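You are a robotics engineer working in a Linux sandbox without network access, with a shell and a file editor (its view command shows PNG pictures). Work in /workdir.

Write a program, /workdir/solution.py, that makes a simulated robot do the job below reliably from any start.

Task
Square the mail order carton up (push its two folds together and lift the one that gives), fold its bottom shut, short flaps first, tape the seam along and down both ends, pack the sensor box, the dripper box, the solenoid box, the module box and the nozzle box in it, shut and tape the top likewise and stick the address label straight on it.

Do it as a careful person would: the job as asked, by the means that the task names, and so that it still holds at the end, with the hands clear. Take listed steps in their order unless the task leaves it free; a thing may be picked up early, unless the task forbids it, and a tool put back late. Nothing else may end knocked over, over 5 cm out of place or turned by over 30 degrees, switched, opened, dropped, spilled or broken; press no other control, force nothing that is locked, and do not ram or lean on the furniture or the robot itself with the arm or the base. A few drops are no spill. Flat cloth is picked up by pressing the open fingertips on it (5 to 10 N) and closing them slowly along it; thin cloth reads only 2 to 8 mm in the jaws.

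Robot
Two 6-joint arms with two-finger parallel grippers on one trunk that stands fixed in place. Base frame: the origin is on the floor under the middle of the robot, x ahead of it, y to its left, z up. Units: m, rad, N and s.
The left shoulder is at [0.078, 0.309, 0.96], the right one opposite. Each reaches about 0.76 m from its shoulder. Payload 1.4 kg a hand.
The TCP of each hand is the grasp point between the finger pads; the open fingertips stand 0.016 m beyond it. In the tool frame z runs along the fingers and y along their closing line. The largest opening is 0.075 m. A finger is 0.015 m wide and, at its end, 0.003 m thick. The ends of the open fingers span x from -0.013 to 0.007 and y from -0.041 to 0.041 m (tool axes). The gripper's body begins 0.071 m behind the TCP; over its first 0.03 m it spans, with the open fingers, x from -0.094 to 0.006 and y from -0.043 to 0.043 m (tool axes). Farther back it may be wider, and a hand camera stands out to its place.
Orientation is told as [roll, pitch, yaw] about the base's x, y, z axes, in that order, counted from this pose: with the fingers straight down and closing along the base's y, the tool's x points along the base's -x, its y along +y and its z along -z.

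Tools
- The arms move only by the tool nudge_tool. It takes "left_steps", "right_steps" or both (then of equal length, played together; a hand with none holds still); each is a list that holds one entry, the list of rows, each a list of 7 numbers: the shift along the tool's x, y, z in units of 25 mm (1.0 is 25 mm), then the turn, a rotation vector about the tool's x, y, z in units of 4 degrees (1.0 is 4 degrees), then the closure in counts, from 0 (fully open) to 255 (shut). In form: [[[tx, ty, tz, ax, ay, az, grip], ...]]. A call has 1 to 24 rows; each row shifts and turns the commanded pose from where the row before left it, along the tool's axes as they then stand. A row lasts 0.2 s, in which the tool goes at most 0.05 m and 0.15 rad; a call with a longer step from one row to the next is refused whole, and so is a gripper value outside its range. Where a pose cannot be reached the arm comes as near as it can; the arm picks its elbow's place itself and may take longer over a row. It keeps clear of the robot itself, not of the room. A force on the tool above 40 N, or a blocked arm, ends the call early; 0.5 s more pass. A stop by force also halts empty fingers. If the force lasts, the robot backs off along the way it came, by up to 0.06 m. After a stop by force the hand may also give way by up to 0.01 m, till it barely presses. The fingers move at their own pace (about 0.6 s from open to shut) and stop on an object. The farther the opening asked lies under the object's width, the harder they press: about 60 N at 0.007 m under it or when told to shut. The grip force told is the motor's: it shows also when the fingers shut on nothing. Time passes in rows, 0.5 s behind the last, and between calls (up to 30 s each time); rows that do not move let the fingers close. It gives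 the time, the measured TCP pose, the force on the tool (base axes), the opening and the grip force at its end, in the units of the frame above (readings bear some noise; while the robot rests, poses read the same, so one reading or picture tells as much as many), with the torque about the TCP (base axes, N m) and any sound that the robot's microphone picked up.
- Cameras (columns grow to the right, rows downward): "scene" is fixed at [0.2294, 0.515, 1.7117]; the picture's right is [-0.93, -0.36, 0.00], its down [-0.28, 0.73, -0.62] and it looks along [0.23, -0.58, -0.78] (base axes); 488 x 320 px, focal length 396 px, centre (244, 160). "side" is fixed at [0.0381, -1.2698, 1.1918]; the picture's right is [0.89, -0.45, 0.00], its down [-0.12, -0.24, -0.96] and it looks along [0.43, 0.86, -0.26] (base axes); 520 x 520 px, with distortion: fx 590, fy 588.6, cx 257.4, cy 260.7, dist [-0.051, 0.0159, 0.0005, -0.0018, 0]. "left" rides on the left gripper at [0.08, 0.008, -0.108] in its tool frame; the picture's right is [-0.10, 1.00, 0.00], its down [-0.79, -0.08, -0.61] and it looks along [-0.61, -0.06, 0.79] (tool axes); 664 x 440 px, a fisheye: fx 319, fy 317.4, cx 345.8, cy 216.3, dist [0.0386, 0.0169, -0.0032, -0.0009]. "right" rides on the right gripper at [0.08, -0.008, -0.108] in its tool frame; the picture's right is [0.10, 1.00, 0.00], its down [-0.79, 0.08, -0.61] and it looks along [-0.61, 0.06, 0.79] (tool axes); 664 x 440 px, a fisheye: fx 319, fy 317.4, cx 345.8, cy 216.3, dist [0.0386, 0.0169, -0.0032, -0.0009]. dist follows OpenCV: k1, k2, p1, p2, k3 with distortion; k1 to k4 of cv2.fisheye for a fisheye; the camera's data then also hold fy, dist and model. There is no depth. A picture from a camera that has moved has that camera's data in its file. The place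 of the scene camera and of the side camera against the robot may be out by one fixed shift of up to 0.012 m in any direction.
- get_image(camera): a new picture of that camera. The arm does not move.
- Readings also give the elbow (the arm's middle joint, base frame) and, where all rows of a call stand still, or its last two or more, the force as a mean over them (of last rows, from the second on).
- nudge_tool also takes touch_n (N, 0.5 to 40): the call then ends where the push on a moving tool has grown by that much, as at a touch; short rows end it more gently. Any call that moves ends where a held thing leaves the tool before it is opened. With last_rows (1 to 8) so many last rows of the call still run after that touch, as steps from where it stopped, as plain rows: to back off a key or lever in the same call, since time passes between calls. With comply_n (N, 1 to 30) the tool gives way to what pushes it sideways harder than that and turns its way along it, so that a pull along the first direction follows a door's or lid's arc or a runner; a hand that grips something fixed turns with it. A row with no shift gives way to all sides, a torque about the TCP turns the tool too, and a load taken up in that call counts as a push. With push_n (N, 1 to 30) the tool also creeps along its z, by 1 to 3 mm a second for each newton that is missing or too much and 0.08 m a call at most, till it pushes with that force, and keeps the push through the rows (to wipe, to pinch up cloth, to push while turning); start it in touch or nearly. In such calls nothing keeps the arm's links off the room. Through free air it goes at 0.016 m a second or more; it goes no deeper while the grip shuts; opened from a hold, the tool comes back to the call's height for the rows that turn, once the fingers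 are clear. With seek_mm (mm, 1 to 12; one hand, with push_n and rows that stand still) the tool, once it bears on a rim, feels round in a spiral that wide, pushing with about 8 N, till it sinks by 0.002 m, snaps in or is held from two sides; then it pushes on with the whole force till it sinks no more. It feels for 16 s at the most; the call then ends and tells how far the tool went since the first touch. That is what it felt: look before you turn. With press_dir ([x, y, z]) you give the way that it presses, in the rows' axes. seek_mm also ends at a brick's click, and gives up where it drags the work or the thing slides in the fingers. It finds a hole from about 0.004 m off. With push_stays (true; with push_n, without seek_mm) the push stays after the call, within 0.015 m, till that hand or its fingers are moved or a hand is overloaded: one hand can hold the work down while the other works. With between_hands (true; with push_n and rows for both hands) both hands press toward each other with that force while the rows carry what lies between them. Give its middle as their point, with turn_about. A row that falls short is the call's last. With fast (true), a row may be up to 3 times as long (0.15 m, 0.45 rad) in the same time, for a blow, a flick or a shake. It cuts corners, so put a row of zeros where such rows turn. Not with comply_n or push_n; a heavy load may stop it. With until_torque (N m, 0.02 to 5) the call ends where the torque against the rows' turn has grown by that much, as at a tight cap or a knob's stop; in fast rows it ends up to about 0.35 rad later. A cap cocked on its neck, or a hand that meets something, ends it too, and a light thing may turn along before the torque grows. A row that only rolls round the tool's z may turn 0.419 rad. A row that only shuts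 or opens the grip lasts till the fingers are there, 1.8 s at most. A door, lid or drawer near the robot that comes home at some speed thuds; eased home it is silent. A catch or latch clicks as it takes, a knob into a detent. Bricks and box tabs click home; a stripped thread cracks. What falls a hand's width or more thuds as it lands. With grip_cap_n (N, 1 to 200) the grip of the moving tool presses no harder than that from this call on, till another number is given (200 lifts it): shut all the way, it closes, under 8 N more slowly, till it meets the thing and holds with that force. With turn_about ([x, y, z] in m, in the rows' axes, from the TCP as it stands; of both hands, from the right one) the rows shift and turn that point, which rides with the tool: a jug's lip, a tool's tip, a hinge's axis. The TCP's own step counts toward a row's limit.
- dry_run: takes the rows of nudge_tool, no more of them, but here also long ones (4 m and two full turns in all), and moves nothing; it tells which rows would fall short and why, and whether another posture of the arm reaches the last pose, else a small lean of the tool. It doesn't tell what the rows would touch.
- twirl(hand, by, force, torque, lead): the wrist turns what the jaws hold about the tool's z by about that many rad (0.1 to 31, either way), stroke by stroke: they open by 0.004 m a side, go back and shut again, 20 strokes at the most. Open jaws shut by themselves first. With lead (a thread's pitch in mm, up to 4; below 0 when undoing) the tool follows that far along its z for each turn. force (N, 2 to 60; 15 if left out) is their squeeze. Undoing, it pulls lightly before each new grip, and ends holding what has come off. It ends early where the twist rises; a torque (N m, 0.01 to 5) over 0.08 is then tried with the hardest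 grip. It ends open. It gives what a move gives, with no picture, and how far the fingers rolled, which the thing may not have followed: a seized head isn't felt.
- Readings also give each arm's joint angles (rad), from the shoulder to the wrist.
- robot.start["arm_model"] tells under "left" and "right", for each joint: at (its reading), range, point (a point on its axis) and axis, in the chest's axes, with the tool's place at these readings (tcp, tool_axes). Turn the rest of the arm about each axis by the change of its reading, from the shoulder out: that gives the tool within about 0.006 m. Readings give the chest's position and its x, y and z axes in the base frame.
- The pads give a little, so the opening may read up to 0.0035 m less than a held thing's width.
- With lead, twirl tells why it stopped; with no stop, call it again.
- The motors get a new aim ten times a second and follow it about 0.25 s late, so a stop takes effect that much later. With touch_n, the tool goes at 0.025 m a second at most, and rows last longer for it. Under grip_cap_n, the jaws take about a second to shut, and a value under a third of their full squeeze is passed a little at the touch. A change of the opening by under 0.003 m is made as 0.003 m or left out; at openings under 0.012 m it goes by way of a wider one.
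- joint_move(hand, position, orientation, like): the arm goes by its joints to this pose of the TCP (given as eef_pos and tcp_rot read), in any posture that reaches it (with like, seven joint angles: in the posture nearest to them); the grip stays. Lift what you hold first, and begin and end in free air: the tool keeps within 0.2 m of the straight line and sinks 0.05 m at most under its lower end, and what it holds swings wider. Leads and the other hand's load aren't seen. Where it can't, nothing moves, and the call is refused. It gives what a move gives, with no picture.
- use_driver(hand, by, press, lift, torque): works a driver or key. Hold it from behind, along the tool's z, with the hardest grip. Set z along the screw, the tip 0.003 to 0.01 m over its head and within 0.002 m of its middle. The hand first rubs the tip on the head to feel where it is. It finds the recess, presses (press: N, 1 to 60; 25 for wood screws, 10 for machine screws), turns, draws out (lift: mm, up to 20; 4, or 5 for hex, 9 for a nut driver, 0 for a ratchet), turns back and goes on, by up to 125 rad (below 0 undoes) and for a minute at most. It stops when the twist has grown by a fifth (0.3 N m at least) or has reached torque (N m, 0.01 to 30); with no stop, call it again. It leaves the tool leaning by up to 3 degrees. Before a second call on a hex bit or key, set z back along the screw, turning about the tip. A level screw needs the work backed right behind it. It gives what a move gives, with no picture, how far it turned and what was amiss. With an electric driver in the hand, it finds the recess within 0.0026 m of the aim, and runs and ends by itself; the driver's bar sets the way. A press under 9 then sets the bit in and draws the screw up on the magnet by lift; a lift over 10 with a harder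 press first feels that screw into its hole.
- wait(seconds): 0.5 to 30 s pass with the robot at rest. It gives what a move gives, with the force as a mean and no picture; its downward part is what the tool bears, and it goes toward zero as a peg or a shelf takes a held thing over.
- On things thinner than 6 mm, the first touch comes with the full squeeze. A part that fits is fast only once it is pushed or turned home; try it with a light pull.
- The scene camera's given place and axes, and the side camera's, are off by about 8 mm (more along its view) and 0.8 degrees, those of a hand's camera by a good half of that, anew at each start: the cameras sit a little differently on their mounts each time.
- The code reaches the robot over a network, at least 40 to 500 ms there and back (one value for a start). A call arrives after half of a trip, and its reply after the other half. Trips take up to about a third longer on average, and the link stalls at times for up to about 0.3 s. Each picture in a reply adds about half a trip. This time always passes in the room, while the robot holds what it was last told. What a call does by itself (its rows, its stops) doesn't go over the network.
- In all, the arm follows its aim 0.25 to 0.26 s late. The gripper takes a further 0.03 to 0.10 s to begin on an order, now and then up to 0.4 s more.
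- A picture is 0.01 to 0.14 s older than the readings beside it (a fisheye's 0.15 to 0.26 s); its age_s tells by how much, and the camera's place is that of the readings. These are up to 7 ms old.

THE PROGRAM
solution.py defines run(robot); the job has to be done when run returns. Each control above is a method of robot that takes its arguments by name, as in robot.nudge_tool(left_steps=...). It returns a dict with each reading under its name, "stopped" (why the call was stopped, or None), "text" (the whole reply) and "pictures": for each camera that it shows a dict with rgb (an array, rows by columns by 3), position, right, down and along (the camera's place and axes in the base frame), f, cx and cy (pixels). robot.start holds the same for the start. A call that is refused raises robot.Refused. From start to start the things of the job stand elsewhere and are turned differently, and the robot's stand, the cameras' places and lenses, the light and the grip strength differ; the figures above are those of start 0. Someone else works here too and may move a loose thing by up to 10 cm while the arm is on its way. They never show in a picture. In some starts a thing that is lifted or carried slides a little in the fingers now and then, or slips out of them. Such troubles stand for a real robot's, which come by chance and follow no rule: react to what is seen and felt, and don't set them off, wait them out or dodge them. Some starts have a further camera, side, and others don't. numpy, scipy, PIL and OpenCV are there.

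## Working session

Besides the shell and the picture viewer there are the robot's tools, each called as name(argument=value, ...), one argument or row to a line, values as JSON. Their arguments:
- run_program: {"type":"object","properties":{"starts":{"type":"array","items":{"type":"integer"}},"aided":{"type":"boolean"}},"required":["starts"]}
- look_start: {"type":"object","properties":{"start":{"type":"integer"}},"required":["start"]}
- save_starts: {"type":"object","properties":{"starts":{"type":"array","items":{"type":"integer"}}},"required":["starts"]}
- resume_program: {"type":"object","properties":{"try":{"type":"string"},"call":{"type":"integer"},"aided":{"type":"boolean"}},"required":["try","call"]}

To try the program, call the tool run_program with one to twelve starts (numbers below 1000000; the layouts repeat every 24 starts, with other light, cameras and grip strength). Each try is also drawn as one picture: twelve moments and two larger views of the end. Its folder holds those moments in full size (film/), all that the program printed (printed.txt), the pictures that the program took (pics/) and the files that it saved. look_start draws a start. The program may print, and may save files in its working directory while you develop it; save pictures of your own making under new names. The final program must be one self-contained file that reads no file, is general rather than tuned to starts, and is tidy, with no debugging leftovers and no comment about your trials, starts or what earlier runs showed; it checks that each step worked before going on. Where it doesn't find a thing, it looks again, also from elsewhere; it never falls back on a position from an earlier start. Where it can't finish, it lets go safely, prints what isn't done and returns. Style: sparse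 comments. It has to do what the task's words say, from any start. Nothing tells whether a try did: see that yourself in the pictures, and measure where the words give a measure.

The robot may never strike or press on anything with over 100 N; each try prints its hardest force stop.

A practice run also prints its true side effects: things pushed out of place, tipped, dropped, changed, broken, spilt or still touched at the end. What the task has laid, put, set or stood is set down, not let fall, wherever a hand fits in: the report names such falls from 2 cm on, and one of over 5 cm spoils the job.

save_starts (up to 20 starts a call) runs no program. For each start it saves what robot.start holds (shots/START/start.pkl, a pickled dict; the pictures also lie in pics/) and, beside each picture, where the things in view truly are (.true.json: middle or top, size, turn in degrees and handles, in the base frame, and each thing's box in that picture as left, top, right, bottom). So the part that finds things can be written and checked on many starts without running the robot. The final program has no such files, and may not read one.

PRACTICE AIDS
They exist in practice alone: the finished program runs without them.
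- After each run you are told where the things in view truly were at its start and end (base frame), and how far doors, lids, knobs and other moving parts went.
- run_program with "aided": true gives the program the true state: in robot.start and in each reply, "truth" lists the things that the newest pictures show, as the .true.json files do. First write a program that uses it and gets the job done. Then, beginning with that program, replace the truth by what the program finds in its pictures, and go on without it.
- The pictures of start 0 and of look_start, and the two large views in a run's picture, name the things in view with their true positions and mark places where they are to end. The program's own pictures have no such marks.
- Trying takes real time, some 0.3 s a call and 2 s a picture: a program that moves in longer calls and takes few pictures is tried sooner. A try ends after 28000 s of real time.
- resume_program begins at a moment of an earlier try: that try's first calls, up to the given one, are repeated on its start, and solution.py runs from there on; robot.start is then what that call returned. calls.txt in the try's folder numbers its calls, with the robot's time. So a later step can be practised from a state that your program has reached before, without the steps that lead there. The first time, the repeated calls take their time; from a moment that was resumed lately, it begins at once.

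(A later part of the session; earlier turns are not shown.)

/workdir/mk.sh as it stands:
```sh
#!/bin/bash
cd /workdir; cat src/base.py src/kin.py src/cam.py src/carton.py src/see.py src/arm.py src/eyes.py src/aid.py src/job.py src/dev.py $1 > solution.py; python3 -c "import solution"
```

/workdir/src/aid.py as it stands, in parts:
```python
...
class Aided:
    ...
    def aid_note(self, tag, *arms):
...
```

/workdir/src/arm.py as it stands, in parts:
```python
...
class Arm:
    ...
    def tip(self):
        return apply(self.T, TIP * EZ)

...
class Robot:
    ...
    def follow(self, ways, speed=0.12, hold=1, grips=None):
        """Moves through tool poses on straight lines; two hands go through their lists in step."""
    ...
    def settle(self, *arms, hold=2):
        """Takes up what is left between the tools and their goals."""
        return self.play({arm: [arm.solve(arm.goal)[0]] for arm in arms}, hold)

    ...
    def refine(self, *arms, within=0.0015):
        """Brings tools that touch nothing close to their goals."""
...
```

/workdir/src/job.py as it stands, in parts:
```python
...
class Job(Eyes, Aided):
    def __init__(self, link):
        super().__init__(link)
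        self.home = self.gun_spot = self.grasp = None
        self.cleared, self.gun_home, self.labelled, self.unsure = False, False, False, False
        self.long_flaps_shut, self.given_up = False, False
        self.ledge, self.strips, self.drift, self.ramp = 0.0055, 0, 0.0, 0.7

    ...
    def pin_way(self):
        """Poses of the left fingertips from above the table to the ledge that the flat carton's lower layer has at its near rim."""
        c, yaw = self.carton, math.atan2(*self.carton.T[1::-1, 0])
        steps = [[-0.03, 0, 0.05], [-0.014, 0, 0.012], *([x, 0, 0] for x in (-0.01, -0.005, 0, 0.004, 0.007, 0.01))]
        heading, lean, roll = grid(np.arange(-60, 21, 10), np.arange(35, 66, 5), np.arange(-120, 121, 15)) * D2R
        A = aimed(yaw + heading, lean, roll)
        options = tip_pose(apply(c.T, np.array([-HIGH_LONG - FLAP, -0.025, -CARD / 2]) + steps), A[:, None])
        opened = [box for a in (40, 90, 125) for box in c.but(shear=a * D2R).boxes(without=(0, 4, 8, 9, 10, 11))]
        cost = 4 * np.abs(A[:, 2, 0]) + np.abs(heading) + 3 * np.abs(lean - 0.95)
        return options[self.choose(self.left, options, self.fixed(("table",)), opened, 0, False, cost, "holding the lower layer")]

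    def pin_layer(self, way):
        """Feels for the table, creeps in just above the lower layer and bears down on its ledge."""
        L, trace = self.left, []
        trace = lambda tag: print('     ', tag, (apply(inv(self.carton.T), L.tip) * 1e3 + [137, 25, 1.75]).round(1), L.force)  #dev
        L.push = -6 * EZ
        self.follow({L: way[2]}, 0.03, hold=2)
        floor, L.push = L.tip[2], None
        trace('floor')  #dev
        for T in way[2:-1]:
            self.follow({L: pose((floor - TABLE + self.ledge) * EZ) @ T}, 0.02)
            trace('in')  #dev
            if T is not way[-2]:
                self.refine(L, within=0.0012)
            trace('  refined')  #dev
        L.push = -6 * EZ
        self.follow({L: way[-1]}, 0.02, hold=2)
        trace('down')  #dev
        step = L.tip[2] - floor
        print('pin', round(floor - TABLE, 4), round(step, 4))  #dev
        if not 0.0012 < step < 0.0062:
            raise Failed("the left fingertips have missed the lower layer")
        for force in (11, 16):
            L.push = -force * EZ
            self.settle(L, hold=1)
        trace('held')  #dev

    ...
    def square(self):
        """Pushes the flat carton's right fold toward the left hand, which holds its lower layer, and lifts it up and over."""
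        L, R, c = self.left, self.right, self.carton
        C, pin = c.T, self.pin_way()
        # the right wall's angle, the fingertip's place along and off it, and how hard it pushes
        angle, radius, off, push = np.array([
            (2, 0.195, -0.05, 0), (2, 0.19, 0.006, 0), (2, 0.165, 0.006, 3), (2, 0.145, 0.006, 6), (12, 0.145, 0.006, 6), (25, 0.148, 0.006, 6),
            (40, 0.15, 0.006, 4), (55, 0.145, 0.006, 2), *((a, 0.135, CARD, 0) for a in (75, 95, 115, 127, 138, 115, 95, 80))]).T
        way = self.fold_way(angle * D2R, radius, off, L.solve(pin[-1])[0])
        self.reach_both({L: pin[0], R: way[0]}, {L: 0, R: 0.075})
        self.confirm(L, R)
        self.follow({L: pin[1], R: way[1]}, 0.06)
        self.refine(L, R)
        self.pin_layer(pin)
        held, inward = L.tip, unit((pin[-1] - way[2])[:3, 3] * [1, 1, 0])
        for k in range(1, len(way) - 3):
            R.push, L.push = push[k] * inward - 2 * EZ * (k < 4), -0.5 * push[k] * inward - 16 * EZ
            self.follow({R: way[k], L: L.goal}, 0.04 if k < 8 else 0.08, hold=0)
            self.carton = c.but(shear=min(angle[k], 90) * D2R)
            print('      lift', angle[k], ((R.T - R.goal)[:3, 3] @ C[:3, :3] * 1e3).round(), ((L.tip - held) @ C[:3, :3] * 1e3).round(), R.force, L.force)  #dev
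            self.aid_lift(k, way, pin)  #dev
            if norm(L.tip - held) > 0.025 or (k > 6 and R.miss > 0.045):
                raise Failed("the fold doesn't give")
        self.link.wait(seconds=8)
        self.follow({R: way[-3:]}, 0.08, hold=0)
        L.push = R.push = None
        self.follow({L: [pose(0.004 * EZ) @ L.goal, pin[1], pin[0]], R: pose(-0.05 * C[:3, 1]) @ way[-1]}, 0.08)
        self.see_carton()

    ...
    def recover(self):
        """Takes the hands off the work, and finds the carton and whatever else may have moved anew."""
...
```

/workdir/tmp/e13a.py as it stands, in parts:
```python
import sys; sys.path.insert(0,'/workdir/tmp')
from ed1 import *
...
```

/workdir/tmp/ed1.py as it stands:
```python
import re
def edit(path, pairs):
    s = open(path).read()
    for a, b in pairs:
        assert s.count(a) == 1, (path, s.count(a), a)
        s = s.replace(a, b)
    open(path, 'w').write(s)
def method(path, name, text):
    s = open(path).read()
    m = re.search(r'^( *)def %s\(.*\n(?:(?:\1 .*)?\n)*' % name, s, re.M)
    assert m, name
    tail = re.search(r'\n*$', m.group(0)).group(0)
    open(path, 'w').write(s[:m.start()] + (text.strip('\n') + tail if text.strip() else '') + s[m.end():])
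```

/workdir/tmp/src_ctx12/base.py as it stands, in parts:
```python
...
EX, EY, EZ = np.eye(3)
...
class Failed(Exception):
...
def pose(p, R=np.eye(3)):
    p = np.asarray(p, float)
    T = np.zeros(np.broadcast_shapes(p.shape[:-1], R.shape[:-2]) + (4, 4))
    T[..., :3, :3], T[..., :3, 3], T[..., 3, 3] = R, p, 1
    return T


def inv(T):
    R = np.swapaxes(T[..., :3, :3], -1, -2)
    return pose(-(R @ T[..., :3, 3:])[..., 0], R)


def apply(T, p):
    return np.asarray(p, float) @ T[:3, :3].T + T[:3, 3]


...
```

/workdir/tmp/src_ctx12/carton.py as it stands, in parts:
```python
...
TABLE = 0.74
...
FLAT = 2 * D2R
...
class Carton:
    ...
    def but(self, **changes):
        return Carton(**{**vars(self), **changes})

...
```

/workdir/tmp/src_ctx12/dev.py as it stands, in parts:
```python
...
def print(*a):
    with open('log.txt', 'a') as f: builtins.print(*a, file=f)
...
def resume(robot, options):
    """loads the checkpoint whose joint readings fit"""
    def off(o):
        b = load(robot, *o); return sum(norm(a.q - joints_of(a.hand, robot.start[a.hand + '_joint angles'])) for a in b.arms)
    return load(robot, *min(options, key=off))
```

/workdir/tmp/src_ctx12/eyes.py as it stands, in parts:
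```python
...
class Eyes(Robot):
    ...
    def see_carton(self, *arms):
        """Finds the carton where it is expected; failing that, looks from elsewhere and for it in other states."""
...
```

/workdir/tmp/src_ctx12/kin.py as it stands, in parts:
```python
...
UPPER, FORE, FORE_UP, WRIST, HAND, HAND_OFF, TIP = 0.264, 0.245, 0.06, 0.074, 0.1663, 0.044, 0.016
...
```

```bash
cd /workdir && grep -v "TEXT\|confirm" runs/068_start18/log.txt | sed 's/ fl \[.*//' | cut -c1-120 | awk '/=== trial/{t++} t<=2 || !/ in |refined/' ; ls runs/068_start18/pics | head -30
```

```text
=== trial 0
ramp [43. 65. 50. 60.]
      floor [-19.6  -1.9  -1.5] [-10.4  11.1  13.4]
      in [-9.8  1.8  8.6] [ 2.3 -6.3 -4. ]
        refined [-11.3   3.7   3.4] [ 2.3 -6.9 -5. ]
      in [-8.8 -0.8  7.5] [-3.1  7.1  3.1]
        refined [-3.9  0.7  6.7] [ 2.  -7.2 -5.1]
      in [ 1.2 -2.6 11.7] [-4.5  7.   2.9]
        refined [ 0.2 -1.   9. ] [-1.1  1.1  2. ]
      in [ 3.9 -1.3 10.8] [-4.3  8.3  3.5]
        refined [ 4.1 -0.   7.5] [-0.8 -0.9  4. ]
      in [ 5.  -1.7  8.9] [-4.8  8.4  4.1]
        refined [ 8.  -1.  10.3] [ 1.  -9.5 -3.6]
      down [10.1 -3.5  8.4] [-6.5  8.6 13.4]
pin 0.0015 0.0069
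FAILED the left fingertips have missed the lower layer
  [232] see lies 0.576 -0.275 yaw -10 sh 2
=== trial 1
   tight lifting the fold right -0.16 0.29
ramp [28. 60. 65. 60.]
      floor [-15.4   4.   -2.5] [-11.3  13.4  14.5]
      in [-13.    3.5   1.2] [ 3.  -8.7 -2.5]
        refined [-8.1 -1.5  7.2] [-1.3 -0.2 -2.8]
      in [-3.4 -0.2  6. ] [-3.6  8.9  3.9]
        refined [-4.7 -0.6  5.6] [-3.4  8.5  3.4]
      in [-0.9 -1.1  4.6] [-3.8  8.8  3. ]
        refined [-0.3  1.6  4.4] [ 3.  -8.5 -4.4]
      in [ 3.  -3.2  9.1] [-4.2  8.9  3.8]
        refined [ 5.4 -1.7  8. ] [-1.2 -1.2  4.1]
      in [ 7.1 -1.   8.9] [-4.6  8.1  3.4]
        refined [ 8.6 -1.1  9.6] [ 3.6 -9.1 -3.2]
      down [ 6.8 -2.4  1.9] [-6.2  8.2 11.5]
pin 0.0005 0.0013
      held [ 5.1 -1.6 -1.3] [-6.9  0.4 23.4]
      lift 2.0 [ 0. -1.  1.] [ 2. -2.  3.] [ 4.5 -7.6 -1. ] [-10.5   8.9  22.9]
      lift 2.0 [-2. -6.  2.] [ 1. -5.  3.] [ 1.3 -9.2  0.5] [ 0.8 -5.3 13.1]
      lift 2.0 [ -0. -10.   3.] [  3. -12.   3.] [  1.8 -10.7   1. ] [-4.2  4.3 18.5]
  [270] shear lies 0.587 -0.270 yaw -11 sh 4
      lift 12.0 [ 0. -0. -3.] [ 1. -9.  3.] [ 4.9 -9.3 -3.6] [ 1.3 -4.2 12. ]
  [274] shear lies 0.588 -0.257 yaw -10 sh 10
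  [284] see lies 0.588 -0.259 yaw -10 sh 2
=== trial 2
ramp [51. 55. 45. 75.]
      floor [-19.    4.6  -1.7] [-11.6  12.6  14.5]
      down [ 9.6 -3.   3. ] [-4.2  4.5 11.2]
pin 0.0013 0.0017
      held [ 7.  -2.7 -0.1] [-3.4 -1.2 22.4]
      lift 2.0 [ 1. -2. -2.] [ 1. -2.  2.] [-6.1  5.4  3.7] [-6.5  2.7 22. ]
      lift 2.0 [-8. -2. -1.] [-1. -1.  1.] [ 5.  -6.8  0.8] [ 0.9 -3.4 13.9]
      lift 2.0 [-17.  10.  -0.] [-1. -1. -1.] [ 4.7 -7.2 -0.4] [-8.2  7.5 22.6]
  [318] shear lies 0.604 -0.229 yaw -16 sh 2
      lift 12.0 [-15.  22.  -3.] [-1. -1. -0.] [-0.2  0.4 -3.5] [-9.1  7.3 22. ]
  [320] shear lies 0.608 -0.214 yaw -17 sh 2
  [328] see lies 0.615 -0.218 yaw -15 sh 2
=== trial 3
ramp [41. 55. 55. 75.]
   astray 330 left [0.019 0.04 ] [-0.    -0.021 -0.011 -0.014 -0.006  0.013] [ 1.6 -1.4  2.5]
      floor [-18.    2.7  -1.7] [-12.1   9.4  15.9]
      down [4.5 1.  0.6] [-10.    9.6  13. ]
pin 0.0013 -0.0006
FAILED the left fingertips have missed the lower layer
  [359] see lies 0.619 -0.218 yaw -17 sh 2
=== trial 4
ramp [26. 75. 65. 75.]
      floor [-18.6  -2.9  -1.3] [-11.6   9.7  15. ]
      down [10.2 -2.9  3.7] [-7.1  7.  10.9]
pin 0.0017 0.002
      held [ 8.4 -3.   2. ] [-1.4 -0.7 19.2]
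      lift 2.0 [ 0. -1. -0.] [ 0. -0. -0.] [-6.4  6.5  5.1] [ 0.2  1.8 19.1]
      lift 2.0 [-5. -1.  0.] [ 1. -0.  1.] [ 4.2 -6.9 -1. ] [-4.5  1.5 18.9]
      lift 2.0 [-6. -5.  2.] [ 1. -2.  2.] [  1.5 -10.9   0.9] [-6.7  6.6 20.1]
  [396] shear lies 0.624 -0.216 yaw -20 sh 4
      lift 12.0 [-6. -5. -6.] [ 0. -2.  2.] [  3.3 -10.5  -3.8] [-2.4  3.2 20.5]
  [398] shear lies 0.625 -0.215 yaw -20 sh 11
  [406] see lies 0.625 -0.215 yaw -19 sh 2
=== trial 5
ramp [51. 55. 45. 75.]
      floor [-17.3  -0.   -1.6] [-13.8  13.2  17.8]
      down [11.8 -2.9  5.2] [-6.2  5.  11. ]
pin 0.0022 0.003
      held [10.8 -5.6  5. ] [-4.5  2.2 18.9]
      lift 2.0 [-0. -1. -1.] [0. 0. 0.] [-0.3 -2.1  5.5] [-3.4  2.  18.7]
      lift 2.0 [-6. -5.  0.] [-0. -0. -1.] [ 2.2 -6.7  1.9] [-6.1  4.2 20.3]
      lift 2.0 [ -6. -21.  -1.] [-2.  1. -3.] [ -0.3 -12.8   3.4] [-2.4  1.1 18.3]
  [437] shear lies 0.629 -0.218 yaw -20 sh 2
      lift 12.0 [ -1. -16.  -7.] [ 1. -1.  0.] [-2.8 -8.2 -2.4] [-5.8  7.3 19.3]
  [439] shear lies 0.634 -0.213 yaw -19 sh 10
  [448] see lies 0.634 -0.213 yaw -19 sh 2
230_scene.json
230_scene.png
233_left.json
233_left.png
234_right.json
234_right.png
235_scene.json
235_scene.png
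268_left.json
268_left.png
269_right.json
269_right.png
270_scene.json
270_scene.png
271_scene.json
271_scene.png
274_left.json
274_left.png
275_right.json
275_right.png
276_scene.json
276_scene.png
309_scene.json
309_scene.png
310_right.json
310_right.png
311_side.json
311_side.png
313_scene.json
313_scene.png
```

```bash
cd /workdir && cat > tmp/e13b.py <<'E'
import sys; sys.path.insert(0,'/workdir/tmp')
from ed1 import *
edit('src/job.py',[("steps = [[-0.03, 0, 0.05], [-0.014, 0, 0.012], *([x, 0, 0] for x in (-0.01, -0.005, 0, 0.004, 0.007, 0.01))]",
 "steps = [[-0.06, 0, 0.055], *([0.002 - s, 0, 0.0085 + 0.55 * s] for s in (0.04, 0.022, 0.009, -0.009))]")])
method('src/job.py','pin_layer','''
    def pin_layer(self, way):
        """Comes down at a slant onto the lower layer's ledge, making up for its errors as it goes, and bears down on that."""
        L, off = self.left, np.zeros(3)
        trace = lambda tag: print('     ', tag, (apply(inv(self.carton.T), L.tip) * 1e3 + [137, 25, 1.75]).round(1), (apply(inv(self.carton.T), apply(T, TIP * EZ)) * 1e3 + [137, 25, 1.75]).round(1))  #dev
        for T in way[1:]:
            self.follow({L: pose(off) @ T}, 0.025, hold=2)
            off += apply(T, TIP * EZ) - L.tip
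            trace('in')  #dev
        for force in (6, 11, 16):
            L.push = -force * EZ
            self.settle(L, hold=1)
            trace(force)  #dev
            if force == 6 and not 0.0025 < L.tip[2] - TABLE < 0.0073:
                raise Failed("the left fingertips have missed the lower layer")
''')
edit('src/job.py',[("""        self.follow({L: pin[1], R: way[1]}, 0.06)
        self.refine(L, R)
""","""        self.follow({R: way[1]}, 0.06)
        self.refine(R)
"""),("self.ledge, self.strips, self.drift, self.ramp = 0.0055, 0, 0.0, 0.7","self.strips, self.drift, self.ramp = 0, 0.0, 0.55")])
E
python3 tmp/e13b.py && cat > exp27.py <<'E'

class Stop(Exception): pass
def run(robot):
    b = resume(robot, [(66, 18, '194'), (66, 22, '197'), (66, 20, '160')])
    def hook(k, way, pin):
        if k == 4 and trial < 4:
            b.aid_note('shear')
            b.right.push = None; b.follow({b.right: way[3::-1][:3]}, 0.06); b.follow({b.right: way[0]}); b.left.push = None
            b.follow({b.left: [pose(0.004 * EZ) @ b.left.goal, pin[1], pin[0]]}, 0.08); b.carton = b.carton.but(shear=FLAT); raise Stop()
    b.aid_lift = hook
    for trial in range(7):
        print('=== trial', trial)
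        try: b.square(); break
        except Stop: b.see_carton()
        except Failed as e: print('FAILED', e); b.recover()
E
./mk.sh exp27.py
```

```text
(no output)
```

resume_program(
  try="066_start18",
  call=194,
  aided=true,
)

```text
start 18: the program ran to its end; ended at 523 s after 156 calls; force stops 0; side effects: none; picture: runs/069_start18/film.png
truly, at the start (base frame, m): mail order carton middle [0.47, -0.139, 0.742], turned -77.0 degrees; sensor box middle [0.545, 0.096, 0.76], turned 113.0 degrees; mail order carton inside top [0.427, -0.15, 0.828], turned -77.0 degrees; dripper box middle [0.435, 0.074, 0.757], turned -86.0 degrees; solenoid box middle [0.42, 0.277, 0.76], turned -65.0 degrees; module box middle [0.389, 0.173, 0.756], turned -164.0 degrees; nozzle box middle [0.558, 0.22, 0.755], turned 19.0 degrees; address label middle [0.684, 0.197, 0.815], turned -114.0 degrees; mail order carton left bottom flap middle [0.375, -0.126, 0.749], turned to 0.0 degrees (shut 90.0, open 0.0); mail order carton front bottom flap middle [0.379, -0.161, 0.742], turned to 0.0 degrees (shut 90.0, open 0.0); mail order carton left wall middle [0.462, -0.105, 0.749], turned to 2.0 degrees (shut 90.0, open 0.0); mail order carton back bottom flap middle [0.418, -0.326, 0.752], turned to 0.0 degrees (shut 90.0, open 0.0); mail order carton left top flap middle [0.55, -0.085, 0.749], turned to 0.0 degrees (shut 90.0, open 0.0); mail order carton front top flap middle [0.562, -0.118, 0.742], turned to 0.0 degrees (shut 90.0, open 0.0); mail order carton back wall middle [0.509, -0.305, 0.752], turned to 178.0 degrees (shut 90.0, open 0.0); mail order carton back top flap middle [0.6, -0.283, 0.752], turned to 0.0 degrees (shut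 90.0, open 0.0)
truly, at the end (base frame, m): mail order carton middle [0.658, -0.215, 0.742], turned -103.0 degrees; sensor box middle [0.545, 0.096, 0.76], turned 113.0 degrees; mail order carton inside top [0.614, -0.206, 0.829], turned -103.0 degrees; dripper box middle [0.524, 0.299, 0.757], turned -28.0 degrees; solenoid box middle [0.42, 0.277, 0.76], turned -65.0 degrees; module box middle [0.47, 0.455, 0.756], turned -131.0 degrees; nozzle box middle [0.573, 0.404, 0.755], turned 11.0 degrees; address label middle [0.684, 0.197, 0.815], turned -114.0 degrees; mail order carton front bottom flap middle [0.566, -0.195, 0.742], turned to -0.0 degrees (shut 90.0, open 0.0); mail order carton back bottom flap middle [0.529, -0.361, 0.751], turned to 0.4 degrees (shut 90.0, open 0.0); mail order carton left bottom flap middle [0.578, -0.162, 0.748], turned to 0.4 degrees (shut 90.0, open 0.0); mail order carton right bottom flap middle [0.526, -0.396, 0.745], turned to -0.1 degrees (shut 90.0, open 0.0); mail order carton back wall middle [0.621, -0.381, 0.752], turned to 178.0 degrees (shut 90.0, open 0.0); mail order carton left wall middle [0.666, -0.181, 0.749], turned to 2.0 degrees (shut 90.0, open 0.0); mail order carton front top flap middle [0.75, -0.236, 0.742], turned to 0.0 degrees (shut 90.0, open 0.0); mail order carton back top flap middle [0.713, -0.402, 0.752], turned to 0.0 degrees (shut 90.0, open 0.0)
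truly, parts that move: mail order carton left bottom flap turns from 90 (shut) to 0 (open) degrees: 0 at the start, -1.1 to 0.4 on the way, 0.4 at the end; mail order carton front bottom flap turns from 90 (shut) to 0 (open) degrees: 0 at the start, 0 to 0 on the way, -0 at the end; mail order carton left wall turns from 90 (shut) to 0 (open) degrees: 2 at the start, 2 to 9.9 on the way, 2 at the end; mail order carton back bottom flap turns from 90 (shut) to 0 (open) degrees: 0 at the start, 0 to 0.4 on the way, 0.4 at the end; mail order carton left top flap turns from 90 (shut) to 0 (open) degrees: 0 at the start, 0 to 0 on the way, 0 at the end; mail order carton front top flap turns from 90 (shut) to 0 (open) degrees: 0 at the start, 0 to 0 on the way, 0 at the end; mail order carton back wall turns from 90 (shut) to 0 (open) degrees: 178 at the start, 170.1 to 178 on the way, 178 at the end; mail order carton back top flap turns from 90 (shut) to 0 (open) degrees: 0 at the start, 0 to 0 on the way, 0 at the end
```

```bash
cd /workdir && grep -v "TEXT\|confirm" runs/069_start18/log.txt | sed 's/ fl \[.*//' | cut -c1-120
```

```text
=== trial 0
   tight lifting the fold right 0.25 0.13
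ramp [32. 65. 60. 60.]
      in [-41.6   3.8  26.3] [-38.   -0.   30.5]
      in [-19.2  -4.1  23. ] [-20.   -0.   20.6]
      in [-6.8  2.6 11.9] [-7.  -0.  13.5]
      in [12.4 -2.6  9.2] [11.  -0.   3.6]
      6 [12.3 -5.   9.8] [11.  -0.   3.6]
FAILED the left fingertips have missed the lower layer
  [213] see lies 0.578 -0.277 yaw -10 sh 2
=== trial 1
   tight lifting the fold right 0.08 0.07
ramp [32. 65. 60. 60.]
      in [-41.9   3.4  26.1] [-38.   -0.   30.5]
      in [-17.   -2.7  24.3] [-20.   -0.   20.6]
      in [-7.4 -2.3 14.9] [-7.  -0.  13.5]
      in [10.8 -1.1  4.8] [11.  -0.   3.6]
      6 [10.7 -2.8  5.3] [11.  -0.   3.6]
      11 [ 9.7 -2.8  4.1] [11.  -0.   3.6]
      16 [11.  -2.7  4.4] [11.  -0.   3.6]
      lift 2.0 [ 1. -0.  1.] [-0.  0. -1.] [ 4.5 -4.7 -0.5] [ 5.2 -6.5 10.6]
      lift 2.0 [-5. -6.  1.] [ 0. -1. -0.] [  2.8 -11.7   0.6] [-4.6  5.7 20.3]
      lift 2.0 [ -2. -16.   2.] [-0.  1.  0.] [  2.3 -15.1   1.1] [ 1.8 -2.9 12.9]
      lift 12.0 [  2. -13.  -5.] [-1.  3. -2.] [  4.1 -12.9  -2.1] [-1.2  2.3 18.8]
  [235] shear lies 0.590 -0.273 yaw -10 sh 10
  [243] see lies 0.590 -0.274 yaw -10 sh 2
=== trial 2
ramp [39. 60. 55. 60.]
      in [-41.2   3.1  25.7] [-38.   -0.   30.5]
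      in [-17.2  -1.8  23.3] [-20.   -0.   20.6]
      in [-8.8 -0.9 12.8] [-7.  -0.  13.5]
      in [11.6 -2.9  9.5] [11.  -0.   3.6]
      6 [11.3 -3.7  9. ] [11.  -0.   3.6]
FAILED the left fingertips have missed the lower layer
  [263] see lies 0.600 -0.278 yaw -10 sh 2
=== trial 3
   tight lifting the fold right 0.58 0.31
ramp [41. 55. 55. 60.]
      in [-41.8   3.4  26.4] [-38.   -0.   30.5]
      in [-18.6  -3.6  22.9] [-20.   -0.   20.6]
      in [-6.8  1.7 11.9] [-7.  -0.  13.5]
      in [11.6 -4.  12.1] [11.  -0.   3.6]
      6 [11.  -5.2 10.6] [11.  -0.   3.6]
FAILED the left fingertips have missed the lower layer
  [283] see lies 0.610 -0.283 yaw -11 sh 2
  [288] see lies 0.609 -0.283 yaw -11 sh 2
=== trial 4
   tight lifting the fold right 0.53 0.13
ramp [46. 55. 50. 75.]
      in [-43.2   3.1  23.3] [-38.   -0.   30.5]
      in [-16.   -3.2  26.4] [-20.   -0.   20.6]
      in [-9.2  1.8 10. ] [-7.  -0.  13.5]
      in [14.3 -6.1 13.7] [11.  -0.   3.6]
      6 [12.9 -5.6 10.9] [11.  -0.   3.6]
FAILED the left fingertips have missed the lower layer
  [310] see lies 0.621 -0.291 yaw -12 sh 2
=== trial 5
   tight lifting the fold right 0.59 0.31
ramp [50. 45. 50. 75.]
      in [-40.9   1.3  25.4] [-38.   -0.   30.5]
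      in [-18.4  -1.8  23.9] [-20.   -0.   20.6]
      in [-6.7 -0.3 12.7] [-7.  -0.  13.5]
      in [11.7 -4.3 13. ] [11.  -0.   3.6]
      6 [11.8 -5.5 12.5] [11.  -0.   3.6]
FAILED the left fingertips have missed the lower layer
  [329] see lies 0.631 -0.296 yaw -12 sh 2
=== trial 6
ramp [53. 40. 50. 75.]
      in [-40.3  -0.2  27.1] [-38.   -0.   30.5]
      in [-19.9  -1.3  21.9] [-20.   -0.   20.6]
      in [-6.2  0.4 14.4] [-7.  -0.  13.5]
      in [13.5 -5.  12.1] [11.  -0.   3.6]
      6 [13.  -5.2 10.7] [11.  -0.   3.6]
FAILED the left fingertips have missed the lower layer
  [349] see lies 0.643 -0.304 yaw -13 sh 2
```

```bash
cd /workdir && ls && wc -l src/*.py && cat exp27.py && grep -n "    def " src/job.py
```

```text
exp1.py
exp10.py
exp11.py
exp12.py
exp13.py
exp14.py
exp15.py
exp16.py
exp17.py
exp18.py
exp19.py
exp2.py
exp20.py
exp21.py
exp22.py
exp23.py
exp24.py
exp25.py
exp26.py
exp27.py
exp3.py
exp4.py
exp5.py
exp6.py
exp7.py
exp8.py
exp9.py
last.sh
lg.sh
log.txt
mk.sh
mont.py
pics
runs
shots
solution.py
src
start0
tmp
    73 src/aid.py
   401 src/arm.py
    92 src/base.py
    52 src/cam.py
    82 src/carton.py
    96 src/dev.py
   301 src/eyes.py
  1083 src/job.py
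    68 src/kin.py
   352 src/see.py
  2600 total

class Stop(Exception): pass
def run(robot):
    b = resume(robot, [(66, 18, '194'), (66, 22, '197'), (66, 20, '160')])
    def hook(k, way, pin):
        if k == 4 and trial < 4:
            b.aid_note('shear')
            b.right.push = None; b.follow({b.right: way[3::-1][:3]}, 0.06); b.follow({b.right: way[0]}); b.left.push = None
            b.follow({b.left: [pose(0.004 * EZ) @ b.left.goal, pin[1], pin[0]]}, 0.08); b.carton = b.carton.but(shear=FLAT); raise Stop()
    b.aid_lift = hook
    for trial in range(7):
        print('=== trial', trial)
        try: b.square(); break
        except Stop: b.see_carton()
        except Failed as e: print('FAILED', e); b.recover()
51:    def __init__(self, link):
59:    def taped(self):
62:    def flat_plan(self):
83:    def push_flat(self, contacts, normal, moves):
105:    def place_flat(self, side, ahead, turn):
114:    def pin_way(self):
125:    def pin_layer(self, way):
140:    def fold_way(self, angles, radii, offs, partner):
153:    def square(self):
182:    def pinch(self, arm, force):
186:    def tumble(self, end, yaw, target):
199:    def stand_up(self, end, yaw, target):
226:    def tip_way(self, arm, tips, normals, states, touched, partner, what):
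234:    def flap_way(self, arm, wall, states, offs, partner, along):
241:    def by_side(self, walls):
244:    def crease_way(self, wall, holder=None):
267:    def break_crease(self, wall, holder=None):
296:    def press_flaps(self, walls, lasts, force, aside=0.0):
320:    def let_go(self, ways):
325:    def shut_short_flaps(self):
331:    def latch_short_flaps(self):
342:    def shut_long_flaps(self):
348:    def reach_both(self, goals, gap=None):
355:    def foot_frame(self):
360:    def wall_way(self, arm, frames, high, offs, what):
376:    def herd(self, target):
396:    def lay_down(self):
425:    def gun_ways(self, gun, grasp):
429:    def rate_gun(self, guns, cost):
437:    def gun_picks(self):
443:    def take_gun(self, gun, grasp):
460:    def put_gun(self, gun):
472:    def move_gun(self, spots, cost):
484:    def gun_is_ready(self):
488:    def stage_gun(self):
504:    def return_gun(self):
510:    def seam_frame(self):
516:    def rolling(self, S, along, up, tilt):
522:    def press_top(self, options, gap, partner, cost, check=False):
546:    def brace(self, partner):
554:    def lift_off(self, arm, height=0.06):
558:    def roller(self, S):
561:    def roll(self, S, along, up, tilt, push=(0, 0), speed=0.04):
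571:    def start_tape(self, S):
593:    def end_tape(self, S):
621:    def can_tape(self):
626:    def tape_shows(self):
641:    def tape(self):
663:    def box_grasps(self, name):
673:    def box_balls(self, name, grasp):
679:    def rate_grasps(self, arm, name, T, carton=None):
686:    def take_box(self, arm, name, P, grasp):
701:    def slot_grasps(self, name, carton):
710:    def slot(self, name, carton):
714:    def free_spots(self, name):
732:    def restage(self, name):
757:    def set_down(self, arm):
772:    def packing_grasp(self, name, carton):
779:    def in_the_way(self, name):
784:    def work_zone(self):
789:    def clear_work_zone(self):
797:    def slot_way(self, name, grasp):
813:    def pack_box(self, name):
838:    def label_spot(self):
842:    def label_way(self, spot, grasp):
848:    def take_label(self):
873:    def stick_label(self):
902:    def slide_carton(self, target):
936:    def clear_of(self, arm, way):
941:    def approach(self, arm, way, gap=None, within=0.003):
946:    def back_off(self, arm):
968:    def recover(self):
987:    def stands_at(self, place, slack=1):
992:    def opening_step(self):
1002:    def closing_step(self, end):
1019:    def next_step(self):
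1056:    def attempt(self, words, method, *arguments):
1065:    def work(self):
```

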